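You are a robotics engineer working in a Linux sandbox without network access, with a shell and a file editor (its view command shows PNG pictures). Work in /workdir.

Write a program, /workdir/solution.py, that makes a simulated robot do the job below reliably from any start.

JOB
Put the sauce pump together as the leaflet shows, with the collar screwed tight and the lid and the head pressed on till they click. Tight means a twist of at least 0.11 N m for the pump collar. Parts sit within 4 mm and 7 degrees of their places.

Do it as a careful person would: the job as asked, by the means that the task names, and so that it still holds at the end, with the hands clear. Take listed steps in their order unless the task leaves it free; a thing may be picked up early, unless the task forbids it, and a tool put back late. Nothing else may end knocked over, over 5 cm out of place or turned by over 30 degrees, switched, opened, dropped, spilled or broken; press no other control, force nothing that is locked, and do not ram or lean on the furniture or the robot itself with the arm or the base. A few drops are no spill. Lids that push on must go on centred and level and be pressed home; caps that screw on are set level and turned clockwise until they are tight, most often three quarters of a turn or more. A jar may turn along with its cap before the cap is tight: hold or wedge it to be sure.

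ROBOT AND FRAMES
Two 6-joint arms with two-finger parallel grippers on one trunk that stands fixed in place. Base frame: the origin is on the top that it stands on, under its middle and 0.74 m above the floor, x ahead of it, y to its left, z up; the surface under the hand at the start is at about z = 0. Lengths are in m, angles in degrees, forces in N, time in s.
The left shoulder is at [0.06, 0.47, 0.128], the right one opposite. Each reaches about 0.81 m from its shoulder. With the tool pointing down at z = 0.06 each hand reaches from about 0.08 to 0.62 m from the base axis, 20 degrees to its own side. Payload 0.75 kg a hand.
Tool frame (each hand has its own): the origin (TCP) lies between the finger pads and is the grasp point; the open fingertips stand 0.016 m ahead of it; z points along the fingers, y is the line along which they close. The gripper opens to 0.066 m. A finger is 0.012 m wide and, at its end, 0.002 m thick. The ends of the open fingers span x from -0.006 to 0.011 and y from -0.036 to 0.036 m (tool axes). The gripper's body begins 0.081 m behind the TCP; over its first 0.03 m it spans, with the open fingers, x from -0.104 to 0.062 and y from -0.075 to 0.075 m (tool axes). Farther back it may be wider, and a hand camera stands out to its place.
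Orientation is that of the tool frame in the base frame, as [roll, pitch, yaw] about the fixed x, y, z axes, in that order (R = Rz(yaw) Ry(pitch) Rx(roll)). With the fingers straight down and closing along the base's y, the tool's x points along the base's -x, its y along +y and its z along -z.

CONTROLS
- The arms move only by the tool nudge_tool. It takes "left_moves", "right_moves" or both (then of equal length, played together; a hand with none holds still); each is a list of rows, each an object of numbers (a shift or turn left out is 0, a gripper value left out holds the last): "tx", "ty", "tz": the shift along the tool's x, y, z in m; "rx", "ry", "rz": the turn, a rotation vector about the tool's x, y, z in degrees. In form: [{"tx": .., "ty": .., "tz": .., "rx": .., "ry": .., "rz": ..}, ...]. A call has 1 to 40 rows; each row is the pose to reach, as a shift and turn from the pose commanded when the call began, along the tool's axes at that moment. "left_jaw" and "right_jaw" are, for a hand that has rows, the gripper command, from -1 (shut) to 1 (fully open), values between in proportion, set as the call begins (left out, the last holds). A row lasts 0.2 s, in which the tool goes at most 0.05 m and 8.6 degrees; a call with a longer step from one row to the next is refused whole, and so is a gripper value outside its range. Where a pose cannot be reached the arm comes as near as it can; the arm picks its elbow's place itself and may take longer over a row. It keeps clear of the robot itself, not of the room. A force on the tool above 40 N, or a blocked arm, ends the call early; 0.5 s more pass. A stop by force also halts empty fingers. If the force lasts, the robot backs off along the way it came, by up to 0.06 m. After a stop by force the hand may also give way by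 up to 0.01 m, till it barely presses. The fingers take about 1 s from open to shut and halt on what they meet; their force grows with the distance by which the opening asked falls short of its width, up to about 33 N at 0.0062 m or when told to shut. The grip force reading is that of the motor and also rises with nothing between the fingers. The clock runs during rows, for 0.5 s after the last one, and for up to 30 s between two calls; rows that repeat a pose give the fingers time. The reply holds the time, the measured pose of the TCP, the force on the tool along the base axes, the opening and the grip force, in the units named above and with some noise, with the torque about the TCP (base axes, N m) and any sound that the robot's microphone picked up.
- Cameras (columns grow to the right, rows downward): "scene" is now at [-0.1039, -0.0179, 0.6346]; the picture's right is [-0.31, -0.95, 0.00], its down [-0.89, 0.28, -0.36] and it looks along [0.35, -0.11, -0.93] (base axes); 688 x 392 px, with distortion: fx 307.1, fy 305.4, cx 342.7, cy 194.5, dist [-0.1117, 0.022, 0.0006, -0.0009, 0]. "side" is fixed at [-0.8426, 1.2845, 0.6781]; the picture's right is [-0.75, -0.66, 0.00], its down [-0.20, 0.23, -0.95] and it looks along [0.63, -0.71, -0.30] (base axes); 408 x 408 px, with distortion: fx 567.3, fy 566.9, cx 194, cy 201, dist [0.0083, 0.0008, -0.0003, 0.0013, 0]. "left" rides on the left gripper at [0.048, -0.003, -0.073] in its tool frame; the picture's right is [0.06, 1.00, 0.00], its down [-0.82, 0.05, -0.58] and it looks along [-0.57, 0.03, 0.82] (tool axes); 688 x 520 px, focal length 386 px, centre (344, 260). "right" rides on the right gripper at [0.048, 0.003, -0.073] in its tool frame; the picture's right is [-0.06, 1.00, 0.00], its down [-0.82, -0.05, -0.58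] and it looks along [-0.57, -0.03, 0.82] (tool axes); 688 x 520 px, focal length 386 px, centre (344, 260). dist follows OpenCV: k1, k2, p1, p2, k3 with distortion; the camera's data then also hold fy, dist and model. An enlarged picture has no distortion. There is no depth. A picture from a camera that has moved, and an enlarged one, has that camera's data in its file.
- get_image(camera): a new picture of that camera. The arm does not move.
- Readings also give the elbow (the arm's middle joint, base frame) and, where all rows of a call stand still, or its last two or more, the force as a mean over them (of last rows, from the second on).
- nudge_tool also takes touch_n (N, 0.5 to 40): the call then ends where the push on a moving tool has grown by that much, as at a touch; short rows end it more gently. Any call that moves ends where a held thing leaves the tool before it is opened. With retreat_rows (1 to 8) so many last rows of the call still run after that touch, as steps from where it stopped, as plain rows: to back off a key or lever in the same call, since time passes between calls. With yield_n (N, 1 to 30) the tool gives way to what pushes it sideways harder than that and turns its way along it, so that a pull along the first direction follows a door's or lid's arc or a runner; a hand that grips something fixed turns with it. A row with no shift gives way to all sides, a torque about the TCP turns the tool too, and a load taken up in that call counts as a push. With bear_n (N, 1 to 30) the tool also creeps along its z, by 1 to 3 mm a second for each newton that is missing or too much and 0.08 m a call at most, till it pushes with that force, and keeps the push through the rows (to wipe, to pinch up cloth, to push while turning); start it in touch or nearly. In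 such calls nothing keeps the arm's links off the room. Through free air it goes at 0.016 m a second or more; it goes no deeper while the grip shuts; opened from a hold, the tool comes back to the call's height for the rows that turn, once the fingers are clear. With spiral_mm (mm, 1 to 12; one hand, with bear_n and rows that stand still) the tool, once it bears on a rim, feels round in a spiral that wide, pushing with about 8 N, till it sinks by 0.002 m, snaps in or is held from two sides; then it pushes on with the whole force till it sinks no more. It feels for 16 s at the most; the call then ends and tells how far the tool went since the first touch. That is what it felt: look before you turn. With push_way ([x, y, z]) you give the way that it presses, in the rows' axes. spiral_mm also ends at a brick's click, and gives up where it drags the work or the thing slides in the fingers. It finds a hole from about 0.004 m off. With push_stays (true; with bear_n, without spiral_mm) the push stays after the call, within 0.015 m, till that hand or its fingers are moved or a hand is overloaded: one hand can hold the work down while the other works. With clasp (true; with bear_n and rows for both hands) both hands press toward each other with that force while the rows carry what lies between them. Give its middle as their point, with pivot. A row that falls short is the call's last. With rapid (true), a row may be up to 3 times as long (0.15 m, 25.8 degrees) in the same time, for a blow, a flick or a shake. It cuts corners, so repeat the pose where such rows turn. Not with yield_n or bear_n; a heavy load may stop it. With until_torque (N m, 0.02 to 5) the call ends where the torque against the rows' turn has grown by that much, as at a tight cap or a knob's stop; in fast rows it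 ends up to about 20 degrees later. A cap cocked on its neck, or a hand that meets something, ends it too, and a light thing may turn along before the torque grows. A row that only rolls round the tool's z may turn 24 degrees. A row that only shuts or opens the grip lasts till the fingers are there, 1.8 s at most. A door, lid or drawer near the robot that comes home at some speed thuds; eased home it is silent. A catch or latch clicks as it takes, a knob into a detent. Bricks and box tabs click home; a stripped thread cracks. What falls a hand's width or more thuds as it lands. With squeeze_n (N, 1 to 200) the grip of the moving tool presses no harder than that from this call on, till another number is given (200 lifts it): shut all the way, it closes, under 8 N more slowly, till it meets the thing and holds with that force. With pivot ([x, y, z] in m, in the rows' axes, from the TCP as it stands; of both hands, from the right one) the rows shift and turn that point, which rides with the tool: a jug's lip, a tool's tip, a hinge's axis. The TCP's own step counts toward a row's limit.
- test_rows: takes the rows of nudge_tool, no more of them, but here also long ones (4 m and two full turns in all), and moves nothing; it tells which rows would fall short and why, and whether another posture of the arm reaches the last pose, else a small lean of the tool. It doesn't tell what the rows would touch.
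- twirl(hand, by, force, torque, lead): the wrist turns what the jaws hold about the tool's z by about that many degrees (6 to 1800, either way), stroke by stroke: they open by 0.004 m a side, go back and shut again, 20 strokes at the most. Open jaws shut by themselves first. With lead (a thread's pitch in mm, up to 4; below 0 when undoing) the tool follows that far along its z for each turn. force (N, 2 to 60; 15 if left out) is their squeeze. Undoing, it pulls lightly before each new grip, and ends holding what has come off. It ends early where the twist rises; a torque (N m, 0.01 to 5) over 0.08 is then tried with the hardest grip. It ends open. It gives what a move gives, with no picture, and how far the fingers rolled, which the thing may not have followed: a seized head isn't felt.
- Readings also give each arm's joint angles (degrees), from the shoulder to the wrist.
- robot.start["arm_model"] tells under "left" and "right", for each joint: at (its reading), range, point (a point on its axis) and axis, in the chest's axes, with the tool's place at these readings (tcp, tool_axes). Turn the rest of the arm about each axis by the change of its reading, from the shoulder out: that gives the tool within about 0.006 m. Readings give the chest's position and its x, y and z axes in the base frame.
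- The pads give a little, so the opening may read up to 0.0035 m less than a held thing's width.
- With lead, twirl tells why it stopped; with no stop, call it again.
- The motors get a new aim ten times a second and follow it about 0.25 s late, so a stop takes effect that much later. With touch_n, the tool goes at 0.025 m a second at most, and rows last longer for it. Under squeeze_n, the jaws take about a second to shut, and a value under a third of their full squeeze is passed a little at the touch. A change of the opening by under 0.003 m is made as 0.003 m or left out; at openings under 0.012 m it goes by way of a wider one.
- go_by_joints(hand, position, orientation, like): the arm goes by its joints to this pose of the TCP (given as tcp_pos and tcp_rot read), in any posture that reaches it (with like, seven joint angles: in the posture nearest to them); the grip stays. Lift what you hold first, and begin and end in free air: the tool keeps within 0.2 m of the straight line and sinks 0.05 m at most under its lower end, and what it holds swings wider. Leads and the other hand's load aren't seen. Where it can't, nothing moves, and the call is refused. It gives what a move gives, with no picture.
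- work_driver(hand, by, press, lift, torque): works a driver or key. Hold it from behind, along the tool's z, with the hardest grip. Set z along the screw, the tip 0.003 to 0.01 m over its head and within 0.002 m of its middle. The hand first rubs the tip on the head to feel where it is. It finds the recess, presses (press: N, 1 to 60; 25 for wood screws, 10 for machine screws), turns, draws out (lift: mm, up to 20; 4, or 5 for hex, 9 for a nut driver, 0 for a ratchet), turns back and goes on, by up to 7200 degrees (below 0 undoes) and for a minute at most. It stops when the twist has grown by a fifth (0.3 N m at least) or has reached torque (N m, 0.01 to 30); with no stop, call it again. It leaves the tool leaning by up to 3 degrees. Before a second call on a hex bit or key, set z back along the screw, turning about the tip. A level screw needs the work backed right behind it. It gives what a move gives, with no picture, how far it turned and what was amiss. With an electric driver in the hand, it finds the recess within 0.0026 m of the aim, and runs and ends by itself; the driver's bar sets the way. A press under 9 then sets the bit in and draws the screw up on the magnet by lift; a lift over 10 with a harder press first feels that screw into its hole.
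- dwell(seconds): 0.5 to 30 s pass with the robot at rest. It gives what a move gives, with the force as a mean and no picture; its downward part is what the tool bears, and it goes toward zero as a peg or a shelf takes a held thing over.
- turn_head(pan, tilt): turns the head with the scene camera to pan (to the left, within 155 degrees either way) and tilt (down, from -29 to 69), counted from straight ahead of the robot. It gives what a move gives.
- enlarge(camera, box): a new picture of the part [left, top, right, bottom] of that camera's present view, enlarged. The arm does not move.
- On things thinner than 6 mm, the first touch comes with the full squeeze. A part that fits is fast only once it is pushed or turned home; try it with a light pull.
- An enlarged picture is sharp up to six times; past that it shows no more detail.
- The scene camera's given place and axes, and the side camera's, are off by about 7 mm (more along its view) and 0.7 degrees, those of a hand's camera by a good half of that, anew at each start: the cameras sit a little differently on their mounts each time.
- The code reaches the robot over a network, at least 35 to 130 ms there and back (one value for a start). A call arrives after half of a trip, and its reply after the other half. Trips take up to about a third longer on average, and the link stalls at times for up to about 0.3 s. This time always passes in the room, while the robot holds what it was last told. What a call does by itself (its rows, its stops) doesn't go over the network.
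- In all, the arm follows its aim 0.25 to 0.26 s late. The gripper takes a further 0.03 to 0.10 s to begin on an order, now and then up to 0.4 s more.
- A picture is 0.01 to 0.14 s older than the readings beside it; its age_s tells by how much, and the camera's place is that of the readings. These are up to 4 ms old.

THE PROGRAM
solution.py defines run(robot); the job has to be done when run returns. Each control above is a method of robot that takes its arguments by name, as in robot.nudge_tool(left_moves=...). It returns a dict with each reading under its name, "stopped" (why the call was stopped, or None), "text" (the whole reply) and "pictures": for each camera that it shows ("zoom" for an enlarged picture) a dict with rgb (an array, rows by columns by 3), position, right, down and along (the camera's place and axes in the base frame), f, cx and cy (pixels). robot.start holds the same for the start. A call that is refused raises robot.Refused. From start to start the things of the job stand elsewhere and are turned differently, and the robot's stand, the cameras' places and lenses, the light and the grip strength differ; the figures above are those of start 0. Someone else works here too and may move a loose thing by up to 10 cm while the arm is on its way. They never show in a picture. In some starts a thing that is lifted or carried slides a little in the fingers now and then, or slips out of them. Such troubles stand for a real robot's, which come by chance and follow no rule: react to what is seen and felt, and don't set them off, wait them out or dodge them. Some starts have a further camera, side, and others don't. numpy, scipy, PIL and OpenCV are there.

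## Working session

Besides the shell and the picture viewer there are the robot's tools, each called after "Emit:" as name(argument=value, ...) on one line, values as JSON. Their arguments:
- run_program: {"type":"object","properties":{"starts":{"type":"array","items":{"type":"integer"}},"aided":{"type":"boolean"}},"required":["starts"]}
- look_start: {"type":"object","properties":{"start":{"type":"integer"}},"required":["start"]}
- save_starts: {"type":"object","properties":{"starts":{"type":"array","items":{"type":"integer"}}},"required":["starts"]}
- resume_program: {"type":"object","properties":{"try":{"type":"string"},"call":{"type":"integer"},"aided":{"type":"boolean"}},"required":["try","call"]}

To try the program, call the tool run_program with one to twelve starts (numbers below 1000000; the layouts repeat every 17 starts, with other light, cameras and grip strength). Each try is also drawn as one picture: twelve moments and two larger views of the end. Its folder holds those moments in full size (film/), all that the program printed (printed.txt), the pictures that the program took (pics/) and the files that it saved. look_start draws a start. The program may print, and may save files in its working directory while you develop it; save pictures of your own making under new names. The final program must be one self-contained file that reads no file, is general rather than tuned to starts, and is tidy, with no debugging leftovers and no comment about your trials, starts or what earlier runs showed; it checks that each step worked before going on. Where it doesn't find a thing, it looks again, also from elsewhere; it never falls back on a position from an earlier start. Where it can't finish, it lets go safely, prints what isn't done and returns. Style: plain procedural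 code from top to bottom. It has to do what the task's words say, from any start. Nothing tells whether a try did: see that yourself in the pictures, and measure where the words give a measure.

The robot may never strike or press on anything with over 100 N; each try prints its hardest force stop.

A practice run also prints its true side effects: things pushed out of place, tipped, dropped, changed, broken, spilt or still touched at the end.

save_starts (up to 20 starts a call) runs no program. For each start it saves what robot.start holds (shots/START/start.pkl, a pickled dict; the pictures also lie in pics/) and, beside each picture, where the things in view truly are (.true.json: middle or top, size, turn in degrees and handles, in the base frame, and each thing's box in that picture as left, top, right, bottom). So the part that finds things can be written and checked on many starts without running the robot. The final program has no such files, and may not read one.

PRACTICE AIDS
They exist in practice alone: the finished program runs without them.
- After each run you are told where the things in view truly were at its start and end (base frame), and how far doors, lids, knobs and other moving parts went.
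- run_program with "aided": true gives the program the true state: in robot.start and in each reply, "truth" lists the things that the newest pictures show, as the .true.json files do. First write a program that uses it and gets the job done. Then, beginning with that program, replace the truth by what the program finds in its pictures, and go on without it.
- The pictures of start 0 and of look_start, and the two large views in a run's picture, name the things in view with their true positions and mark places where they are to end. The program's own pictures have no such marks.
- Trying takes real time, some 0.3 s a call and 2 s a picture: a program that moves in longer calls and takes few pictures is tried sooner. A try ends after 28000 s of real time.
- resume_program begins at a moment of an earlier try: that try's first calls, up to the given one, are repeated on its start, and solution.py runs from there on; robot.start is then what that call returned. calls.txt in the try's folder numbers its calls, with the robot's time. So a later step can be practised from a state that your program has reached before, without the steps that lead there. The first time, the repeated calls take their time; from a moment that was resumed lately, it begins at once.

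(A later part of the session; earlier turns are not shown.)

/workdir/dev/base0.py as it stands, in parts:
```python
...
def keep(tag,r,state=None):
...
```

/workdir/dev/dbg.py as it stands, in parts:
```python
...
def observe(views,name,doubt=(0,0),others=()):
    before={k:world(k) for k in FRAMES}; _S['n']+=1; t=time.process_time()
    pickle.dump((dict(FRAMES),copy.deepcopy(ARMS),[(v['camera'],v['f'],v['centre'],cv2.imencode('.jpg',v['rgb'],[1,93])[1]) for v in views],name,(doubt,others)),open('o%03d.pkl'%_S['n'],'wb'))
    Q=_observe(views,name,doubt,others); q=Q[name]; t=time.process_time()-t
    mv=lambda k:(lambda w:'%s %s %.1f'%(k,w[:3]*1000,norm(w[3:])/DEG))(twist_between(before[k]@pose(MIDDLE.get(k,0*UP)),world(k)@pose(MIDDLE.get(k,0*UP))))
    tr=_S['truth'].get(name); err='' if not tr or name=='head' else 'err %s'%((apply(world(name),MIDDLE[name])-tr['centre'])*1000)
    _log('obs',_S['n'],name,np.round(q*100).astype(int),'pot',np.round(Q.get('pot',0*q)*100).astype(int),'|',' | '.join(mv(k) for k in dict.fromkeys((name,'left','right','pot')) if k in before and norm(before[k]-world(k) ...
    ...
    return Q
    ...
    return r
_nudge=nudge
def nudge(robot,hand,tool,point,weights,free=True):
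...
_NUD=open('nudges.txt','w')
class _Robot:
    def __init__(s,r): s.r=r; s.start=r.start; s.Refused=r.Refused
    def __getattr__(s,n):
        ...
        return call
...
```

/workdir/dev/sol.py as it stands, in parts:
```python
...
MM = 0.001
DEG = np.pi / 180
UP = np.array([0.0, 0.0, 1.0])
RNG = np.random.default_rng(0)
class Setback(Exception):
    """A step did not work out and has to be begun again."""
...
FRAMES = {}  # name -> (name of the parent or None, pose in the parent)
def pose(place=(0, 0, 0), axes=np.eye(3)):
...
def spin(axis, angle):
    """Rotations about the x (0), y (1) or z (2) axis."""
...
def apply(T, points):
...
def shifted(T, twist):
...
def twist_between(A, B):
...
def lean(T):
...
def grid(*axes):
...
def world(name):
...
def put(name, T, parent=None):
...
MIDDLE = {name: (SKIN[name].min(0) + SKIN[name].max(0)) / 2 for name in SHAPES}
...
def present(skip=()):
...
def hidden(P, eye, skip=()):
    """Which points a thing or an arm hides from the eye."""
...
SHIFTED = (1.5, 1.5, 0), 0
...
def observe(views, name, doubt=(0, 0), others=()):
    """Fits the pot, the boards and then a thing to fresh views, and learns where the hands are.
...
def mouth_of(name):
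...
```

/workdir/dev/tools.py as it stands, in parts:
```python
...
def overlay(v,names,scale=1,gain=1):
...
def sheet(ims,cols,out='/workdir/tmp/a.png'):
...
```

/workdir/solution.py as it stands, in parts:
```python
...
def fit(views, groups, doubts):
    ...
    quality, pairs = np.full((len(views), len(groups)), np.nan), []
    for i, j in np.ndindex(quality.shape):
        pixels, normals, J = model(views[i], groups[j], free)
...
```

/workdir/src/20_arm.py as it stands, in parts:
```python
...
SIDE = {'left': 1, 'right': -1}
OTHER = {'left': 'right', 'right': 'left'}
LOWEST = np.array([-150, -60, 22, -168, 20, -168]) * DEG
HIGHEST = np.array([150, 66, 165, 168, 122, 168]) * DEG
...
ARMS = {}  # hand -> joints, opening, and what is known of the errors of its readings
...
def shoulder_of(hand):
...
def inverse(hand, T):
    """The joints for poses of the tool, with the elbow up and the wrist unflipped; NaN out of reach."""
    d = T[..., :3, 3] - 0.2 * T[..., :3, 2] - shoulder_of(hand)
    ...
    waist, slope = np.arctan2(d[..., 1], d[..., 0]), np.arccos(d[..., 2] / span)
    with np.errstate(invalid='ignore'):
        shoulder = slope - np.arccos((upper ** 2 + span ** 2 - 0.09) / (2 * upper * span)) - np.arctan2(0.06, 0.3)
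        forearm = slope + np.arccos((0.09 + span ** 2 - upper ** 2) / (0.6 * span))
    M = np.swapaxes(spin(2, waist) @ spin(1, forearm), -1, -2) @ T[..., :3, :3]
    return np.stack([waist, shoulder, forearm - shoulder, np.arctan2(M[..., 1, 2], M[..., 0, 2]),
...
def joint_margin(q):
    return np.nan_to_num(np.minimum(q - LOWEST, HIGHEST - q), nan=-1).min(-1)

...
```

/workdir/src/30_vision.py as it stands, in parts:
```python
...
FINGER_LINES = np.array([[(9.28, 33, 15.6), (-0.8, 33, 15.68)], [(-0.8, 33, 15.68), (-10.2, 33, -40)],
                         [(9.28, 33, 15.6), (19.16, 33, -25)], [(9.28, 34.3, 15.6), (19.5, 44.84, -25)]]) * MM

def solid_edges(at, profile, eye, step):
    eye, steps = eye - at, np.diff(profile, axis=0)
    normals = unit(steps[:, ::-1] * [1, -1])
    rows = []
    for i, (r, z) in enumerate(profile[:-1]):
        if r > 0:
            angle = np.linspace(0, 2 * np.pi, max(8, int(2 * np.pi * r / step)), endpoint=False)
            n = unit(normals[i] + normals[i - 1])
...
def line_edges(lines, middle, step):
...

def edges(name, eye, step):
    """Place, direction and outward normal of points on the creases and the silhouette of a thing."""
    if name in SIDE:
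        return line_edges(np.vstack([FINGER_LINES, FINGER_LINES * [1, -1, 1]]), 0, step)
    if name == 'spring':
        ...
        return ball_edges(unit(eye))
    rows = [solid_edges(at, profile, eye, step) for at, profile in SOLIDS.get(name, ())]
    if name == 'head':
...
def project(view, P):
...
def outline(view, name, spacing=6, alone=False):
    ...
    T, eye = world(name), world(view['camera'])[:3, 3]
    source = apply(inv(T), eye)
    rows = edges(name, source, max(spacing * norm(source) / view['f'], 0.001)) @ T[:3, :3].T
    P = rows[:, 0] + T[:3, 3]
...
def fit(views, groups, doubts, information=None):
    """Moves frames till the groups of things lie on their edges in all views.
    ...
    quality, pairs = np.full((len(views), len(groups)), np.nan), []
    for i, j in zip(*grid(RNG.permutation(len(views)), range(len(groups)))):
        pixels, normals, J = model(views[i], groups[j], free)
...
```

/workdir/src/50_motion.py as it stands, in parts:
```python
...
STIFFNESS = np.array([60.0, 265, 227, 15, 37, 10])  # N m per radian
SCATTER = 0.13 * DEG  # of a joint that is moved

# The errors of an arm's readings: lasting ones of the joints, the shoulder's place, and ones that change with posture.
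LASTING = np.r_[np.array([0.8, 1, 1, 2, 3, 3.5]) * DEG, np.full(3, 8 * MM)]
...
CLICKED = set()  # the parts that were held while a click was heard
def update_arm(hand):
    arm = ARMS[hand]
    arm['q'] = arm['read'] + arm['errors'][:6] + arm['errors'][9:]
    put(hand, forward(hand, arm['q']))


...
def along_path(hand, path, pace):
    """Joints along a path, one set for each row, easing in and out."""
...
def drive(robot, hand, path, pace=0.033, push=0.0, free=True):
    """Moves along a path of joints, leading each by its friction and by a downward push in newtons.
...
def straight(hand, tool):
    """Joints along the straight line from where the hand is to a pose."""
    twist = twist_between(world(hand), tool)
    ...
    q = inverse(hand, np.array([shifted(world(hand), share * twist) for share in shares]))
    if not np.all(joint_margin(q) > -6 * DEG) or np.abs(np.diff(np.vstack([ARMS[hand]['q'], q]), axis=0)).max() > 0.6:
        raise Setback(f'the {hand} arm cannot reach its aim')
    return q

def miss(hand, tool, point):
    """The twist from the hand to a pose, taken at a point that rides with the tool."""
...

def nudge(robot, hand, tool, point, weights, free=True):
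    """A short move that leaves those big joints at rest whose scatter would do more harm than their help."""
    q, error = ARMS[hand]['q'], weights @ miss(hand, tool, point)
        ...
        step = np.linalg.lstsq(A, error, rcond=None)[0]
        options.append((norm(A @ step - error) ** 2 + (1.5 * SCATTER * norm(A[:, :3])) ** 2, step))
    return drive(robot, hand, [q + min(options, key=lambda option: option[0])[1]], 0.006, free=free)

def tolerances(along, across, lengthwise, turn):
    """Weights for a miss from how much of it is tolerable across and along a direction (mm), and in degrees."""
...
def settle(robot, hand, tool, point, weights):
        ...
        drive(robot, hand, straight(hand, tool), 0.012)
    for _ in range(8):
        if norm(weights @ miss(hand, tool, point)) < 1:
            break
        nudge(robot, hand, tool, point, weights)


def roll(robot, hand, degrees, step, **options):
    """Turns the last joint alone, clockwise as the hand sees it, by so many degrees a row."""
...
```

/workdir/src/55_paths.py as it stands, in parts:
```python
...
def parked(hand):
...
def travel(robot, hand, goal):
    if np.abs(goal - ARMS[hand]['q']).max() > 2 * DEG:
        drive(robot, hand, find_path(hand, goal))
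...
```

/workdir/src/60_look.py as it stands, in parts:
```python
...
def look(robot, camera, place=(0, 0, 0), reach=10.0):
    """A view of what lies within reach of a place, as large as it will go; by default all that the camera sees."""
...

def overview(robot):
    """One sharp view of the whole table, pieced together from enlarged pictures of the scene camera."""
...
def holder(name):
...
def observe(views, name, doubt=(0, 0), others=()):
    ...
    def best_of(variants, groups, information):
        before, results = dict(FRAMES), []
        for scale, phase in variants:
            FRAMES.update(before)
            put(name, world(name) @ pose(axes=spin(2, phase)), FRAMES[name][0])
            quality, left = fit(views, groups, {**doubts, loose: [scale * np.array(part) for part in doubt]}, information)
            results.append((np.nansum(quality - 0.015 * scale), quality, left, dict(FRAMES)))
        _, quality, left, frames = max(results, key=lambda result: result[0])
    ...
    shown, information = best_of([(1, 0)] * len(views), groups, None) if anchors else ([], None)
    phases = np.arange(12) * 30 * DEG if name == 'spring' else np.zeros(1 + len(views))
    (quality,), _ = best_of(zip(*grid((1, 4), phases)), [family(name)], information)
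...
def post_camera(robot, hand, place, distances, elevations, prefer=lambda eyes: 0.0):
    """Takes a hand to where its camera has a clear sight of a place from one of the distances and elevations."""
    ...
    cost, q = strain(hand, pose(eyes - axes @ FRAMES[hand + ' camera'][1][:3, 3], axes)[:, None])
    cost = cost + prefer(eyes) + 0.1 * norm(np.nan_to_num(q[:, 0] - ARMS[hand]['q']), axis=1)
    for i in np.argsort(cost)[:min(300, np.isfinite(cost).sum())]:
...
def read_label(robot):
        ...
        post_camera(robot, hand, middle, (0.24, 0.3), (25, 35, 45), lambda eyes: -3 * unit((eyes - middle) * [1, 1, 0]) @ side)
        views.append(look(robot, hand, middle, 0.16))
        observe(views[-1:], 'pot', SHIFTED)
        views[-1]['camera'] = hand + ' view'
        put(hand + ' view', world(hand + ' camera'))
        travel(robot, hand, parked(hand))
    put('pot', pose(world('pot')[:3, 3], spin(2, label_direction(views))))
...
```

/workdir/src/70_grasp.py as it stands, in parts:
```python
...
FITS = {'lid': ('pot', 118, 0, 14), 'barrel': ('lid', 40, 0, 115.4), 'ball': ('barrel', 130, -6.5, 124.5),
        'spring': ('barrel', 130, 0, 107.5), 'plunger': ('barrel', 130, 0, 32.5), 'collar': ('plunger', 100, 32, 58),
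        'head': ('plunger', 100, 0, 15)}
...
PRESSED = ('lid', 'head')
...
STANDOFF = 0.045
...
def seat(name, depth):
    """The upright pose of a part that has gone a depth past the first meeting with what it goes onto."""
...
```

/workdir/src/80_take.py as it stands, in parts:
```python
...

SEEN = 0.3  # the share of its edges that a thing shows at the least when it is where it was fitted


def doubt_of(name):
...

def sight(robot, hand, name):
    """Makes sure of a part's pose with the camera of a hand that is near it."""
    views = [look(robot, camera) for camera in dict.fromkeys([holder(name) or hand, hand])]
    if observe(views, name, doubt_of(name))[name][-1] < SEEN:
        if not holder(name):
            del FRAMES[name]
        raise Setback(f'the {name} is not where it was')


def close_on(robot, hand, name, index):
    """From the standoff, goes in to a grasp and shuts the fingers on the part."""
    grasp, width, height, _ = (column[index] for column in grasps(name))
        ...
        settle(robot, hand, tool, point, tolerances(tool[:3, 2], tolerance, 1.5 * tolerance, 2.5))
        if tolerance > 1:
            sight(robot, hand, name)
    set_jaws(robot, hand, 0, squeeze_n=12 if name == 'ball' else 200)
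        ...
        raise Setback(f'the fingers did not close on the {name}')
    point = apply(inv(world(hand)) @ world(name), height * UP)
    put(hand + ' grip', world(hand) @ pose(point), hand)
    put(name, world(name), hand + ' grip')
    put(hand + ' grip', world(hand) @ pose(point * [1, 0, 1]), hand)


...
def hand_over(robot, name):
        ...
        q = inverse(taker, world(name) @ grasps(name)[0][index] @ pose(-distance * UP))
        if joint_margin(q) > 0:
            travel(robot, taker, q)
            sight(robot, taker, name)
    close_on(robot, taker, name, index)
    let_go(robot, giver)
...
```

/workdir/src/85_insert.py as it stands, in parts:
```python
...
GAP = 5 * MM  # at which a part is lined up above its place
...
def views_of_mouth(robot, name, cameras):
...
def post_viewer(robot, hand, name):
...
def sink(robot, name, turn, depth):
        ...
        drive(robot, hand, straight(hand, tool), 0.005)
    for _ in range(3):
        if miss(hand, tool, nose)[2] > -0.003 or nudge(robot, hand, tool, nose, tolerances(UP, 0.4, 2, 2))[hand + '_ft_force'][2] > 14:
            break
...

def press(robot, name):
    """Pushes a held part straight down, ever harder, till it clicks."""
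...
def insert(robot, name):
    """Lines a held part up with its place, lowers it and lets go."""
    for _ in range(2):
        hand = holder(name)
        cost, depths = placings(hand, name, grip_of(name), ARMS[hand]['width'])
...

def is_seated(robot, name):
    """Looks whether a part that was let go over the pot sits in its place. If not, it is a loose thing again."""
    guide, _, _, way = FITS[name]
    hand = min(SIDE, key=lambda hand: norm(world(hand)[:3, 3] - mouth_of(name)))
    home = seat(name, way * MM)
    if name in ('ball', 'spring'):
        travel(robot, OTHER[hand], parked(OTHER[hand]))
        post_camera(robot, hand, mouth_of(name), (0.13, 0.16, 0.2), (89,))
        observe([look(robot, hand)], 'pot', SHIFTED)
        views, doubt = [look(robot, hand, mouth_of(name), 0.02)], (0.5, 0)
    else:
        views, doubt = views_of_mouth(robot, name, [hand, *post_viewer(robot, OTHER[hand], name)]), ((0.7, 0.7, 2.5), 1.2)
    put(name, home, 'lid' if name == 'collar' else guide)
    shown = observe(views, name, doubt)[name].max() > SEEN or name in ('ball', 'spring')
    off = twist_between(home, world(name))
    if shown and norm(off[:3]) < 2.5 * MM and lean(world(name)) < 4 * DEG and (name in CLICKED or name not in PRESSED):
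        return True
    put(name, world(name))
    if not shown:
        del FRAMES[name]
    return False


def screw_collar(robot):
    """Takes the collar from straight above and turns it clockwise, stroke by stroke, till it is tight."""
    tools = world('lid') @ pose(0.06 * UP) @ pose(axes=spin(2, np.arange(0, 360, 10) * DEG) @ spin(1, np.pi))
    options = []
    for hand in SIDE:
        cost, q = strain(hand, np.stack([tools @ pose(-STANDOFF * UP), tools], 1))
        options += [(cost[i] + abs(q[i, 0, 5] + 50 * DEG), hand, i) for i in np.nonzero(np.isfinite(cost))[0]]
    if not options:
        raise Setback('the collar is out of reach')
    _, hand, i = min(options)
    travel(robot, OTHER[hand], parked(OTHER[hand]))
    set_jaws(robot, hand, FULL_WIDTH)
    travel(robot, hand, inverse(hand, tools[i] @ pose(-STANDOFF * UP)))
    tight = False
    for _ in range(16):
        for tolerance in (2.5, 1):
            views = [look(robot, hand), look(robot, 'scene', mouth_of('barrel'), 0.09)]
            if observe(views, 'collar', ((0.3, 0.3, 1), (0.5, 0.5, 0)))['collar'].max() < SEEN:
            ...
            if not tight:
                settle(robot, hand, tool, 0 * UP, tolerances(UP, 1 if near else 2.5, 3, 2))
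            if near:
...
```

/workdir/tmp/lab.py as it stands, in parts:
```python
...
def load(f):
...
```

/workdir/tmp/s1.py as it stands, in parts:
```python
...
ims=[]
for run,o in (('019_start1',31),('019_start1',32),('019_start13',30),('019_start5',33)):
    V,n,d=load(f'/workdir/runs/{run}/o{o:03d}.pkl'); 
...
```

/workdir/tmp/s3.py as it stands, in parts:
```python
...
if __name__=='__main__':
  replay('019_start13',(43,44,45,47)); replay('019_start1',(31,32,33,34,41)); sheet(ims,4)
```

View /workdir/tmp/a.png

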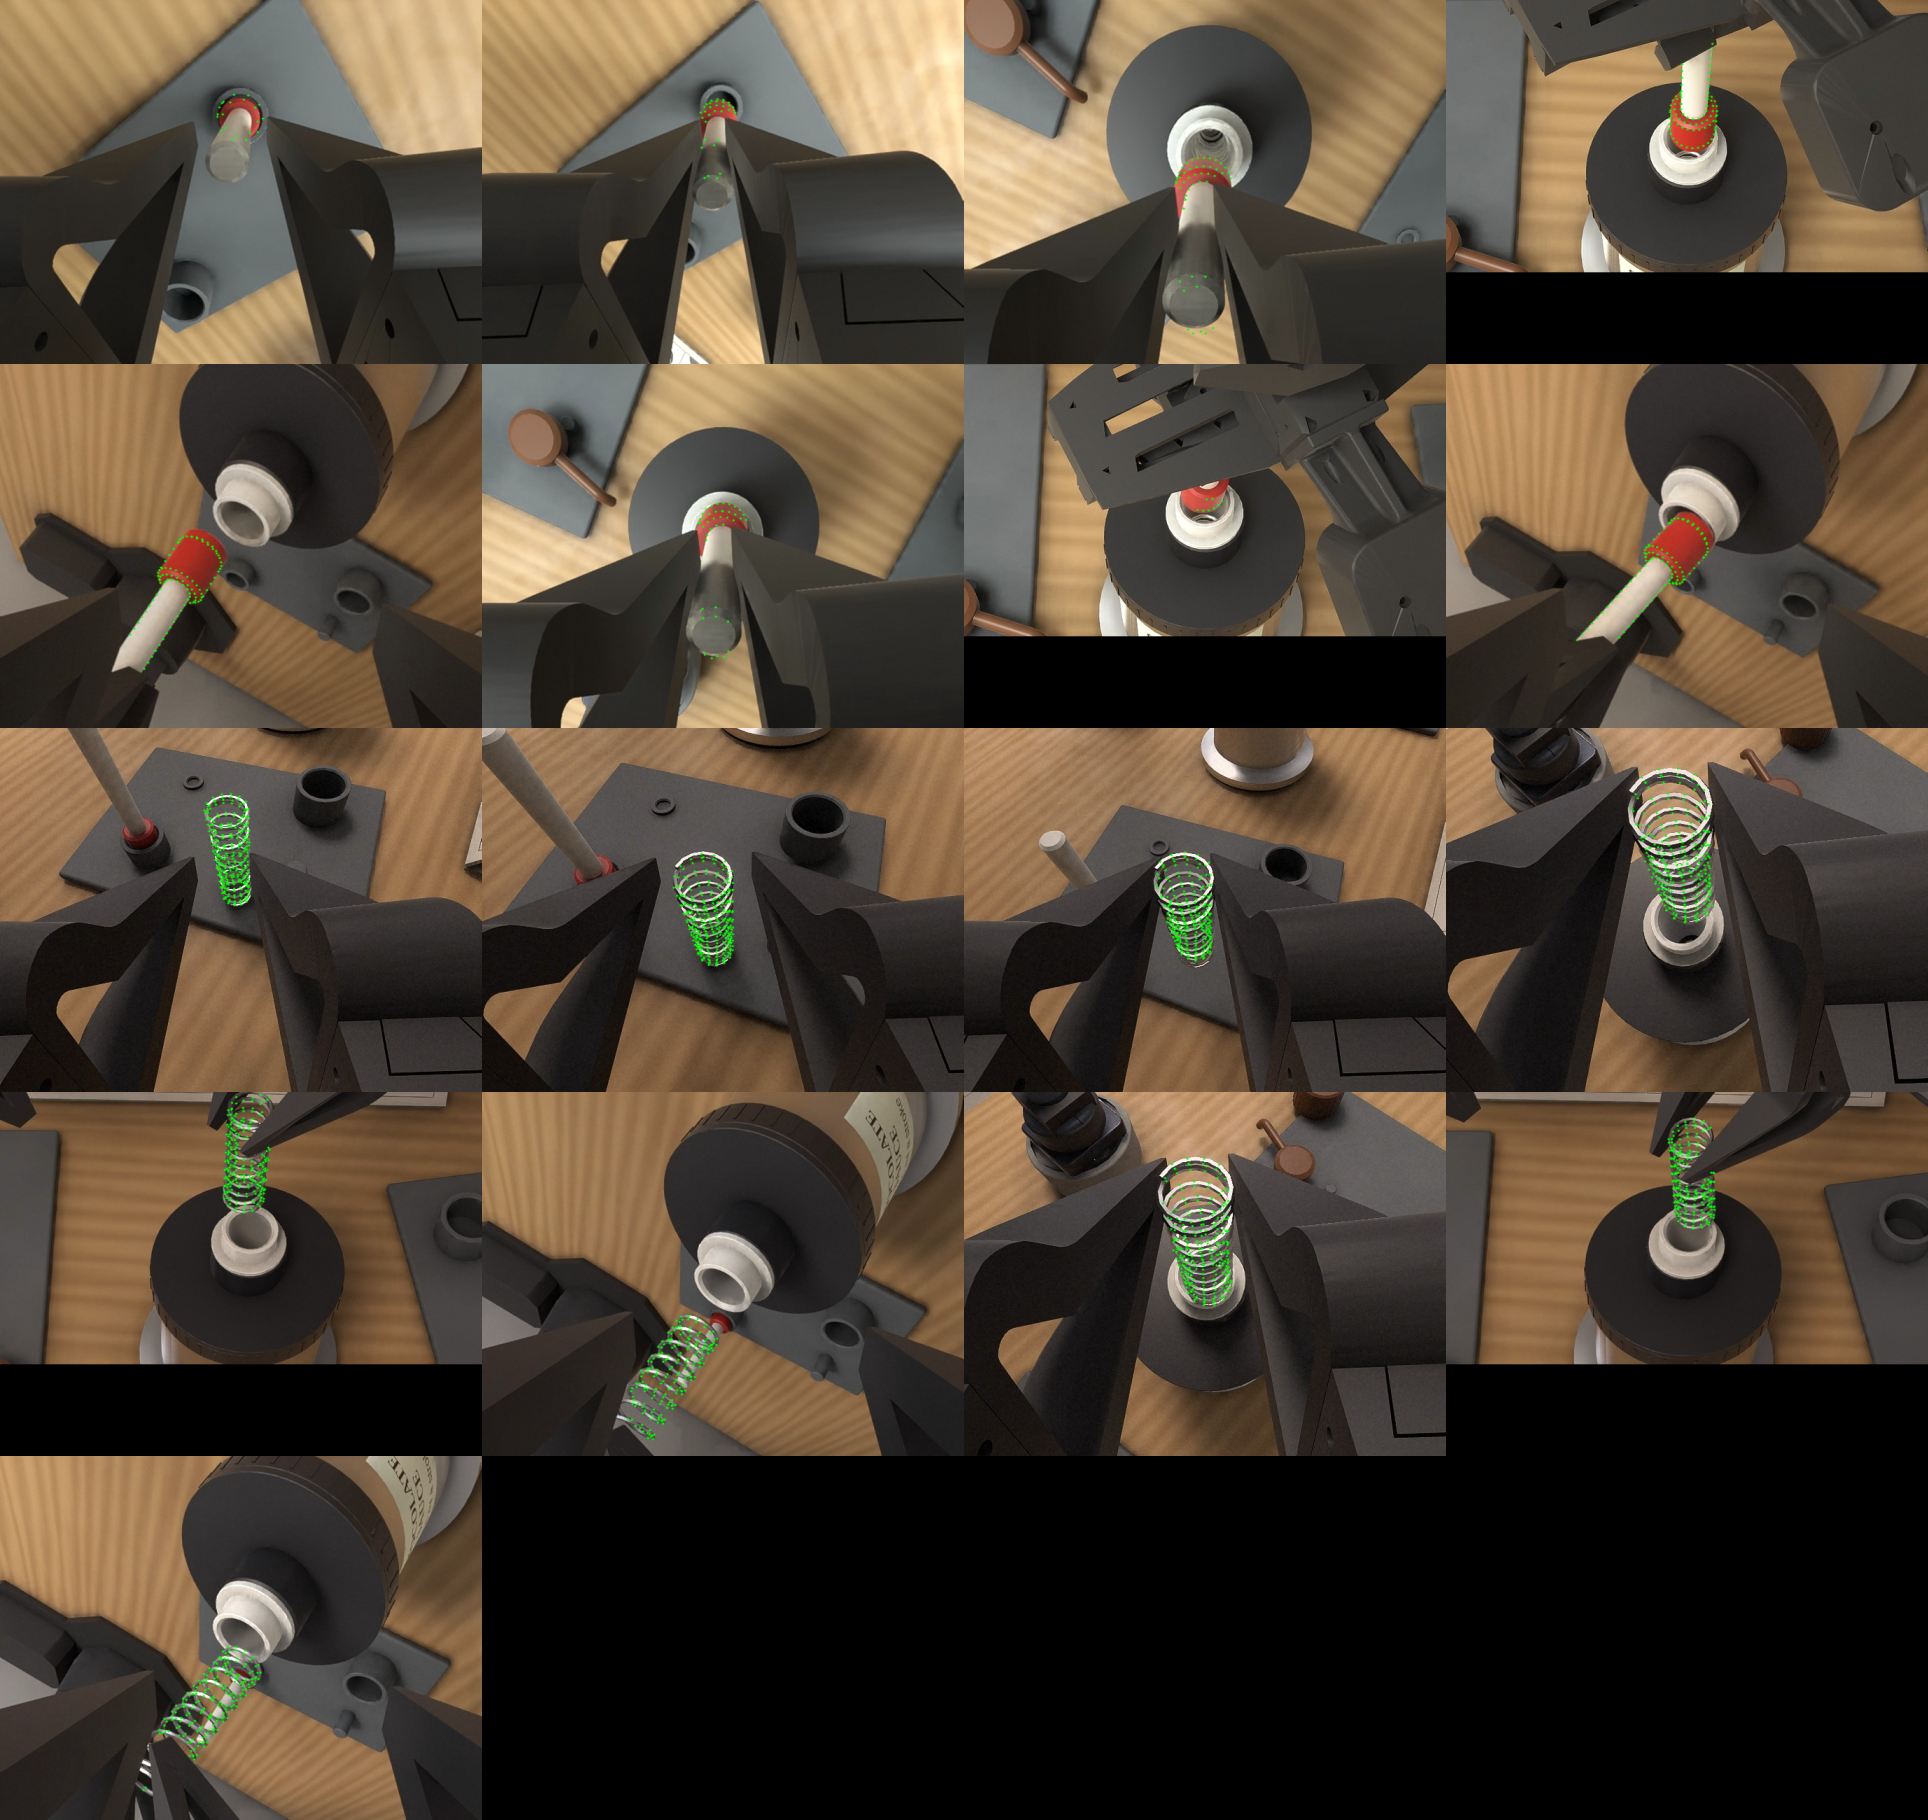

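```bash
cd /workdir && grep -h -A4 "is_seated [a-z]*$" runs/019_*/log.txt | grep obs | grep -v -E "obs [0-9]+ pot" | awk '{$1=$2=$3="";print}' | sed 's/|.*//' | sort -k3,3 | cut -c1-60 | paste - - - ; cat > tmp/s4.py <<'E'
from lab import *
ims=[]
for run in ('019_start1','019_start5','019_start9','019_start13'):
    L=open(f'/workdir/runs/{run}/log.txt').read()
    for m in re.finditer(r'is_seated (ball|spring)\n(?:.*\n)*?.*obs (\d+) \1',L):
        V,n,d=load(f'/workdir/runs/{run}/o{int(m[2]):03d}.pkl'); observe(V,'pot',SHIFTED); v=V[0]
        c=project(v,mouth_of('ball')).astype(int); im=cv2.copyMakeBorder(v['rgb'][:,:,::-1],300,300,300,300,0)[c[1]+100:c[1]+500,c[0]+100:c[0]+500].copy()
        b=project(v,apply(world('barrel'),0.012*UP))-c+200; cv2.circle(im,b.astype(int).tolist(),2,(0,255,0),-1)
        cv2.putText(im,run+' '+n,(4,14),0,0.5,(0,255,255)); ims.append(im)
sheet(ims,4)
E
cd tmp; python3 s4.py
```

```text
   91 head [69 0] pot [68 79] 	   89 head [75 67] pot [73 80] 	   obs 29 ball [0] pot [43] 
   obs 29 ball [0] pot [56] 	   obs 30 ball [0] pot [55] 	   obs 33 ball [0] pot [47] 
   obs 21 barrel [62 67] pot [72 75] 	   obs 21 barrel [66 63] pot [79 82] 	   obs 22 barrel [69 67] pot [75 78] 
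   obs 24 barrel [64 68] pot [71 79] 	   obs 58 collar [75 81 71] pot [47 48 41] 	   obs 59 collar [71 67 71] pot [68 47 71] 
   obs 68 collar [72 67 77] pot [74 78 78] 	   obs 71 collar [73 71 70] pot [75 82 73] 	   obs 80 head [68 77] pot [89 82] 
   obs 10 lid [69 73] pot [ 0 75] 	   obs 9 lid [58 85] pot [18 78] 	   obs 9 lid [65 77] pot [ 0 77] 
   obs 9 lid [68 79] pot [ 0 76] 	   obs 48 plunger [41 19] pot [83 72] 	   obs 49 plunger [66 47] pot [85 75] 
   obs 58 plunger [68 26] pot [85 71] 	   obs 61 plunger [60 65] pot [81 74] 	   obs 40 spring [0] pot [54] 
   obs 41 spring [0] pot [51] 	   obs 49 spring [0] pot [51] 	   obs 52 spring [0] pot [48] 
```

View /workdir/tmp/a.png

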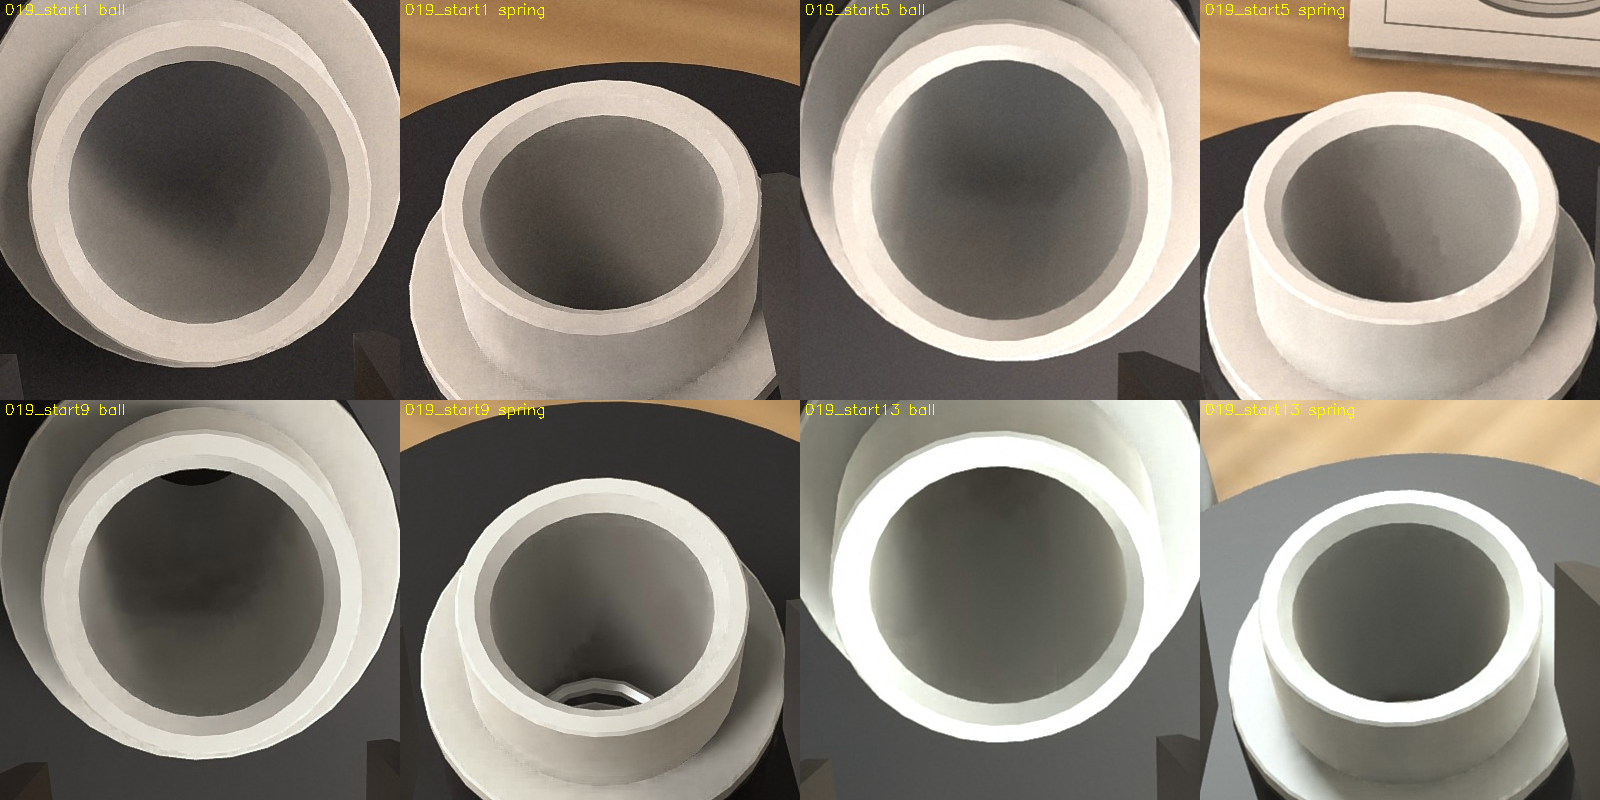

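```bash
cd /workdir && python3 - <<'E'
def sub(p,*pairs):
    s=open(p).read()
    for a,b in zip(pairs[::2],pairs[1::2]):
        assert s.count(a)==1,(p,a,s.count(a))
        s=s.replace(a,b)
    open(p,'w').write(s)
open('dev/ed.py','w').write('''def sub(p,*pairs):
    p='/workdir/'+p; s=open(p).read()
    for a,b in zip(pairs[::2],pairs[1::2]):
        assert s.count(a)==1,(p,a,s.count(a))
        s=s.replace(a,b)
    open(p,'w').write(s)
def between(p,a,b,new):
    p='/workdir/'+p; s=open(p).read(); i=s.index(a); j=s.index(b,i) if b else len(s)
    open(p,'w').write(s[:i]+new+s[j:])
''')
sub('src/30_vision.py',
"for i, j in zip(*grid(RNG.permutation(len(views)), range(len(groups)))):","for i, j in np.ndindex(quality.shape):",
'''def solid_edges(at, profile, eye, step):
    eye, steps''','''def solid_edges(at, profile, eye, spacing):
    eye, steps''',
'''    for i, (r, z) in enumerate(profile[:-1]):
        if r > 0:''','''    for i, (r, z) in enumerate(profile[:-1]):
        step = max(spacing * norm(eye - z * UP), MM)
        if r > 0:''',
'''def edges(name, eye, step):
    """Place, direction and outward normal of points on the creases and the silhouette of a thing."""
    if name in SIDE:
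        return line_edges(np.vstack([FINGER_LINES, FINGER_LINES * [1, -1, 1]]), 0, step)''',
'''def edges(name, eye, spacing):
    """Place, direction and outward normal of points on the creases and the silhouette of a thing, an angle apart."""
    step = max(spacing * norm(eye), MM)
    if name in SIDE:
        return line_edges(np.vstack([FINGER_LINES, FINGER_LINES * [1, -1, 1]]), 0, step)''',
"solid_edges(at, profile, eye, step) for","solid_edges(at, profile, eye, spacing) for",
'''    source = apply(inv(T), eye)
    rows = edges(name, source, max(spacing * norm(source) / view['f'], 0.001)) @ T[:3, :3].T''',
'''    rows = edges(name, apply(inv(T), eye), spacing / view['f']) @ T[:3, :3].T''')
sub('src/60_look.py',
'''        for scale, phase in variants:
            FRAMES.update(before)
            put(name, world(name) @ pose(axes=spin(2, phase)), FRAMES[name][0])
            quality, left = fit(views, groups, {**doubts, loose: [scale * np.array(part) for part in doubt]}, information)
            results.append((np.nansum(quality - 0.015 * scale), quality, left, dict(FRAMES)))''',
'''        for count, (scale, phase) in enumerate(variants):
            FRAMES.update(before)
            put(name, world(name) @ pose(axes=spin(2, phase)), FRAMES[name][0])
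            wider = {**doubts, loose: [scale * np.array(part) for part in doubt]}
            quality, left = fit(np.roll(views, count), groups, wider, information)
            results.append((np.nansum(quality - 0.015 * scale), np.roll(quality, -count, 0), left, dict(FRAMES)))''',
"np.zeros(1 + len(views))","np.zeros(2 * len(views))",
"norm(np.nan_to_num(q[:, 0] - ARMS[hand]['q']), axis=1)","norm(q[:, 0] - ARMS[hand]['q'], axis=1)",
'''        views.append(look(robot, hand, middle, 0.16))
        observe(views[-1:], 'pot', SHIFTED)
        views[-1]['camera'] = hand + ' view'
        put(hand + ' view', world(hand + ' camera'))
''','''        view = look(robot, hand, middle, 0.16)
        observe([view], 'pot', SHIFTED)
        views.append(keep(view))
''',
'''def overview(robot):''','''def keep(view):
    """A view that stays good after its camera has moved on."""
    put('earlier ' + view['camera'], world(view['camera']))
    return {**view, 'camera': 'earlier ' + view['camera']}


def overview(robot):''')
sub('src/20_arm.py',
"[-150, -60, 22, -168","[-150, -60, 29, -168",
"with the elbow up and the wrist unflipped; NaN out of reach.","with the elbow up and the wrist unflipped; past their range if out of reach.",
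'''    with np.errstate(invalid='ignore'):
        shoulder = slope - np.arccos((upper ** 2 + span ** 2 - 0.09) / (2 * upper * span)) - np.arctan2(0.06, 0.3)
        forearm = slope + np.arccos((0.09 + span ** 2 - upper ** 2) / (0.6 * span))
''','''    shoulder = slope - np.arccos(np.clip((upper ** 2 + span ** 2 - 0.09) / (2 * upper * span), -1, 1)) - np.arctan2(0.06, 0.3)
    forearm = slope + np.arccos(np.clip((0.09 + span ** 2 - upper ** 2) / (0.6 * span), -1, 1))
''',
"np.nan_to_num(np.minimum(q - LOWEST, HIGHEST - q), nan=-1).min(-1)","np.minimum(q - LOWEST, HIGHEST - q).min(-1)")
sub('src/70_grasp.py',"norm(np.nan_to_num(q[:, 0] - ARMS[hand]['q']), axis=1)","norm(q[:, 0] - ARMS[hand]['q'], axis=1)")
sub('src/50_motion.py',
'''    arm = ARMS[hand]
    q = along_path(''','''    arm = ARMS[hand]
    if joint_margin(path[-1]) < min(-SLACK, joint_margin(arm['q']) - DEG):
        raise Setback(f'the {hand} arm cannot reach its aim')
    q = along_path(''',
'''SCATTER = 0.13 * DEG  # of a joint that is moved
''','''SCATTER = 0.13 * DEG  # of a joint that is moved
SLACK = 6 * DEG  # by which a joint may pass the range that is planned with
''',
'''    if not np.all(joint_margin(q) > -6 * DEG) or np.abs(np.diff(np.vstack([ARMS[hand]['q'], q]), axis=0)).max() > 0.6:
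        raise Setback(f'the {hand} arm cannot reach its aim')
    return q''','''    sound = (joint_margin(q) > -SLACK) & (np.abs(np.diff(np.vstack([ARMS[hand]['q'], q]), axis=0)).max(1) < 0.6)
    return [ARMS[hand]['q'], *q[np.logical_and.accumulate(sound)]]''',
"Joints along the straight line from where the hand is to a pose.","Joints along the straight line from where the hand is to a pose, as far as the arm can follow it.",
'''def nudge(robot, hand, tool, point, weights, free=True):
    """A short move that leaves those big joints at rest whose scatter would do more harm than their help."""''',
'''def trim(hand, tool, point, weights):
    """The joints after a short move, and the miss to expect; big joints rest if their scatter would outweigh their help."""''',
'''        options.append((norm(A @ step - error) ** 2 + (1.5 * SCATTER * norm(A[:, :3])) ** 2, step))
    return drive(robot, hand, [q + min(options, key=lambda option: option[0])[1]], 0.006, free=free)''',
'''        options.append((q + step, np.hypot(norm(A @ step - error), 1.5 * SCATTER * norm(A[:, :3]))))
    return min(options, key=lambda option: option[1])''',
'''    for _ in range(8):
        if norm(weights @ miss(hand, tool, point)) < 1:
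            break
        nudge(robot, hand, tool, point, weights)''','''    for _ in range(8):
        q, expected = trim(hand, tool, point, weights)
        if norm(weights @ miss(hand, tool, point)) < np.hypot(expected, 0.9):
            break
        drive(robot, hand, [q], 0.006)''')
sub('src/80_take.py',
'''def sight(robot, hand, name):
    """Makes sure of a part's pose with the camera of a hand that is near it."""
    views = [look(robot, camera) for camera in dict.fromkeys([holder(name) or hand, hand])]
    if observe(views, name, doubt_of(name))[name][-1] < SEEN:
        if not holder(name):
            del FRAMES[name]
        raise Setback(f'the {name} is not where it was')
''','''def sight(robot, hand, name, earlier=()):
    """Makes sure of a part's pose with the camera of a hand that is near it, and gives that view."""
    views = [*earlier, *(look(robot, camera) for camera in dict.fromkeys([holder(name) or hand, hand]))]
    if observe(views, name, doubt_of(name))[name][-1] < SEEN:
        if not holder(name):
            del FRAMES[name]
        raise Setback(f'the {name} is not where it was')
    return keep(views[-1])
''',
"def close_on(robot, hand, name, index):","def close_on(robot, hand, name, index, view):",
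'''        if tolerance > 1:
            sight(robot, hand, name)''','''        if tolerance > 1:
            sight(robot, hand, name, [view])''',
'''    point = apply(inv(world(hand)) @ world(name), height * UP)
    put(hand + ' grip', world(hand) @ pose(point), hand)
    put(name, world(name), hand + ' grip')
    put(hand + ' grip', world(hand) @ pose(point * [1, 0, 1]), hand)
''','''    held = inv(world(hand)) @ world(name) @ pose(height * UP)
    put(hand + ' grip', world(hand) @ pose(held[:3, 3]), hand)
    put(name, world(name), hand + ' grip')
    squared = np.r_[0, -held[1, 3], 0, np.cross(held[:3, 2], held[:3, 2] * [1, 0, 1])]
    put(hand + ' grip', world(hand) @ shifted(pose(held[:3, 3]), squared), hand)
''',
"and shuts the fingers on the part.","and shuts the fingers, which centre and square the part.",
'''        sight(robot, hand, name)
        hands = [hand]
    close_on(robot, hand, name, index)''','''        view, hands = sight(robot, hand, name), [hand]
    close_on(robot, hand, name, index, view)''',
'''        if joint_margin(q) > 0:
            travel(robot, taker, q)
            sight(robot, taker, name)
    close_on(robot, taker, name, index)''','''        if joint_margin(q) > 0 or distance == STANDOFF:
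            travel(robot, taker, q)
            view = sight(robot, taker, name)
    close_on(robot, taker, name, index, view)''')
import sys; sys.path.insert(0,'dev'); from ed import between
between('src/85_insert.py',"    for _ in range(3):\n        if miss(hand, tool, nose)[2] > -0.003","def press",'''    for most in (0.016, 0.005):
        short = -miss(hand, tool, nose)[2]
        if short > 0.003:
            near = pose(max(short - most, 0) * UP) @ tool
            drive(robot, hand, [trim(hand, near, nose, tolerances(UP, 0.4, 2, 2))[0]], 0.006)
    if miss(hand, tool, nose)[2] < -0.0045:
        raise Setback(f'the {name} does not go in')


''')
between('src/85_insert.py',"def is_seated","def screw_collar",'''def is_seated(robot, name):
    """Looks whether a part that was let go over the pot sits in its place. If not, it is a loose thing again."""
    guide, _, _, way = FITS[name]
    near, far = sorted(SIDE, key=lambda hand: norm(world(hand)[:3, 3] - mouth_of(name)))
    home = seat(name, way * MM)
    if name in ('ball', 'spring'):
        put(name, home, guide)
        return shows_in_bore(robot, name)
    cameras = post_viewer(robot, far, name)
    if len(cameras) < 2 or hidden(mouth_of(name)[None] + GAP * UP, world('scene camera')[:3, 3], present())[0]:
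        cameras += post_viewer(robot, near, name)[1:]
    put(name, home, 'lid' if name == 'collar' else guide)
    views = views_of_mouth(robot, name, dict.fromkeys([*cameras, near]))
    shown = np.sort(observe(views, name, ((0.7, 0.7, 2.5), 1.2))[name])[-2] > WELL_SEEN
    off = twist_between(home, world(name))
    if shown and norm(off[:3]) < 2.5 * MM and lean(world(name)) < 4 * DEG and (name in CLICKED or name not in PRESSED):
        return True
    put(name, world(name))
    if not shown:
        del FRAMES[name]
    return False


def shows_in_bore(robot, name):
    """Looks straight down the barrel for the ball or the spring."""
    hand = min(SIDE, key=lambda hand: norm(shoulder_of(hand) - mouth_of('ball')))
    travel(robot, OTHER[hand], parked(OTHER[hand]))
    for _ in range(3):
        post_camera(robot, hand, mouth_of('ball'), (0.125, 0.14, 0.16), (90,))
        observe([look(robot, hand)], 'pot', SHIFTED)
        if norm((world(hand + ' camera')[:3, 3] - mouth_of('ball'))[:2]) < 0.005:
            break
    view = look(robot, hand, mouth_of('ball'), 0.02)
    observe([view], name, (0.5, 0))
    return True


''')
sub('src/85_insert.py',"tolerances(UP, 1 if near else 2.5, 3, 2)","tolerances(UP, 1.5 if near else 2.5, 3, 2)","        for tolerance in (2.5, 1):\n            views","        for _ in range(2):\n            views")
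sub('src/80_take.py',"when it is where it was fitted\n","when it is where it was fitted\nWELL_SEEN = 0.45\n")
sub('src/55_paths.py',"    if np.abs(goal - ARMS[hand]['q']).max() > 2 * DEG:","    if np.abs(goal - ARMS[hand]['q']).max() > DEG:")
# debugging aids
s=open('dev/dbg.py').read()
i=s.index('_nudge=nudge'); j=s.index('class _Robot')
s=s[:i]+'''_is_seated=is_seated
def is_seated(robot,name):
    r=_is_seated(robot,name)
    if name=='barrel' and r and _S['truth']: shows_in_bore(robot,'barrel')
    return r
'''+s[j:]
s=s.replace("name,(doubt,others)),open('o%03d.pkl'%_S['n'],'wb'))","name,(doubt,others)),open('o%03d.pkl'%_S['n'],'wb')); pickle.dump(_S['truth'],open('t%03d.pkl'%_S['n'],'wb'))")
s=s.replace("'err %s'%((apply(world(name),MIDDLE[name])-tr['centre'])*1000)","'err %s'%((apply(world(name),MIDDLE[name])-tr['centre']-(name!='pot')*(apply(world('pot'),MIDDLE['pot'])-_S['truth']['pot']['centre']))*1000)")
open('dev/dbg.py','w').write(s)
E
python3 build.py dbg; cd tmp; python3 s3.py
```

```text
019_start13 43 plunger [50] pot [0] moved [-5.5 -3.9 -0.8] lean 8.2 0.3s 
019_start13 44 plunger [45] pot [0] moved [-2.8 -0.8  6. ] lean 5.9 0.2s y 0.3 tilt -2.3
019_start13 45 plunger [44 58 41] pot [71 70 65] moved [-9.4 -4.1  5.7] lean 0.8 2.6s y -0.0 tilt -0.6
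019_start13 47 plunger [39  0 44] pot [73 72 66] moved [-3.4 -1.8 -1.1] lean 9.0 2.5s y -0.1 tilt -0.8
019_start1 31 spring [55] pot [0] moved [-1.5  0.9 -0.2] lean 0.5 1.3s 
019_start1 32 spring [48] pot [63] moved [ 1.1 -4.3  0.1] lean 1.3 1.6s 
019_start1 33 spring [45] pot [65] moved [-2.9  1.4  2.9] lean 4.2 1.3s y -0.4 tilt 1.0
019_start1 34 spring [43 53 56] pot [57 72 72] moved [ 0.4  3.2 -0.9] lean 1.2 4.2s y -0.6 tilt -0.3
019_start1 41 spring [43 50 58] pot [58 70 68] moved [ 1.6 -0.6 -4. ] lean 7.1 3.9s y -0.6 tilt 0.7
```

```bash
cd /workdir/tmp && cat > s5.py <<'E'
from lab import *
import sys
ims=[]
def zoom(v,n,p,k=3,h=260):
    c=(project(v,apply(world(n),p))*k).astype(int); im=cv2.copyMakeBorder(overlay(v,[n],k,0.8),900,900,900,900,0)
    return im[c[1]+900-h:c[1]+900+h,c[0]+900-h:c[0]+900+h]
if __name__=='__main__':
 for run,o in (('019_start13',45),('019_start1',53),('019_start9',44)):
    V,n,d=load(f'/workdir/runs/{run}/o{o:03d}.pkl'); print(n,observe(V,n,*d)[n])
    for v in V: ims.append(zoom(v,n,0.011*UP))
 sheet(ims,3)
E
grep -h "obs.*plunger" ../runs/019_start{1,9}/log.txt | cut -c1-75 | head -24; python3 s5.py
```

```text
 441/ 600 c376    obs 50 plunger [79] pot [0] | plunger [-0.5 -0.   0.3] 2.
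 447/ 605 c380     obs 51 plunger [63] pot [0] | plunger [ 0.2 -0.2  0.2] 0
 452/ 611 c384    obs 52 plunger [71] pot [0] | plunger [0.6 0.2 1.2] 1.2 |
 462/ 624 c389     obs 53 plunger [68 47 47] pot [75 74 71] | plunger [ 1.3
 467/ 631 c394     obs 54 plunger [69 49 48] pot [77 74 71] | plunger [ 0. 
 472/ 639 c400     obs 55 plunger [67 48 48] pot [78 73 72] | plunger [-0.3
 475/ 644 c404    obs 56 plunger [61 54 59] pot [79 73 74] | plunger [0.3 0
 479/ 652 c408    obs 57 plunger [60 49 58] pot [85 73 73] | plunger [ 0.3 
 487/ 664 c415    obs 58 plunger [68 26] pot [85 71] | plunger [0.1 0.2 0.2
 288/ 411 c243    obs 41 plunger [69] pot [0] | plunger [-1.1 -0.2  0.3] 0.
 295/ 417 c248     obs 42 plunger [60] pot [0] | plunger [-0.3  0.6  0.6] 1
 300/ 422 c252    obs 43 plunger [69] pot [0] | plunger [ 0.5 -0.3  1. ] 0.
 311/ 434 c257     obs 44 plunger [65 51 46] pot [66 76 65] | plunger [-1.6
 316/ 442 c263     obs 45 plunger [62 50 45] pot [72 76 65] | plunger [-0. 
 324/ 449 c270     obs 46 plunger [63 50 44] pot [71 76 66] | plunger [-0.2
 327/ 454 c274    obs 47 plunger [54 54 56] pot [75 75 67] | plunger [0.3 0
 331/ 461 c278    obs 48 plunger [56  0 56] pot [86 76 70] | plunger [ 0.1 
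 340/ 473 c285    obs 49 plunger [66 47] pot [85 75] | plunger [-0.7  0.2 -
plunger [0.44 0.58 0.41]
plunger [0.65 0.47 0.46]
plunger [0.65 0.51 0.45]
```

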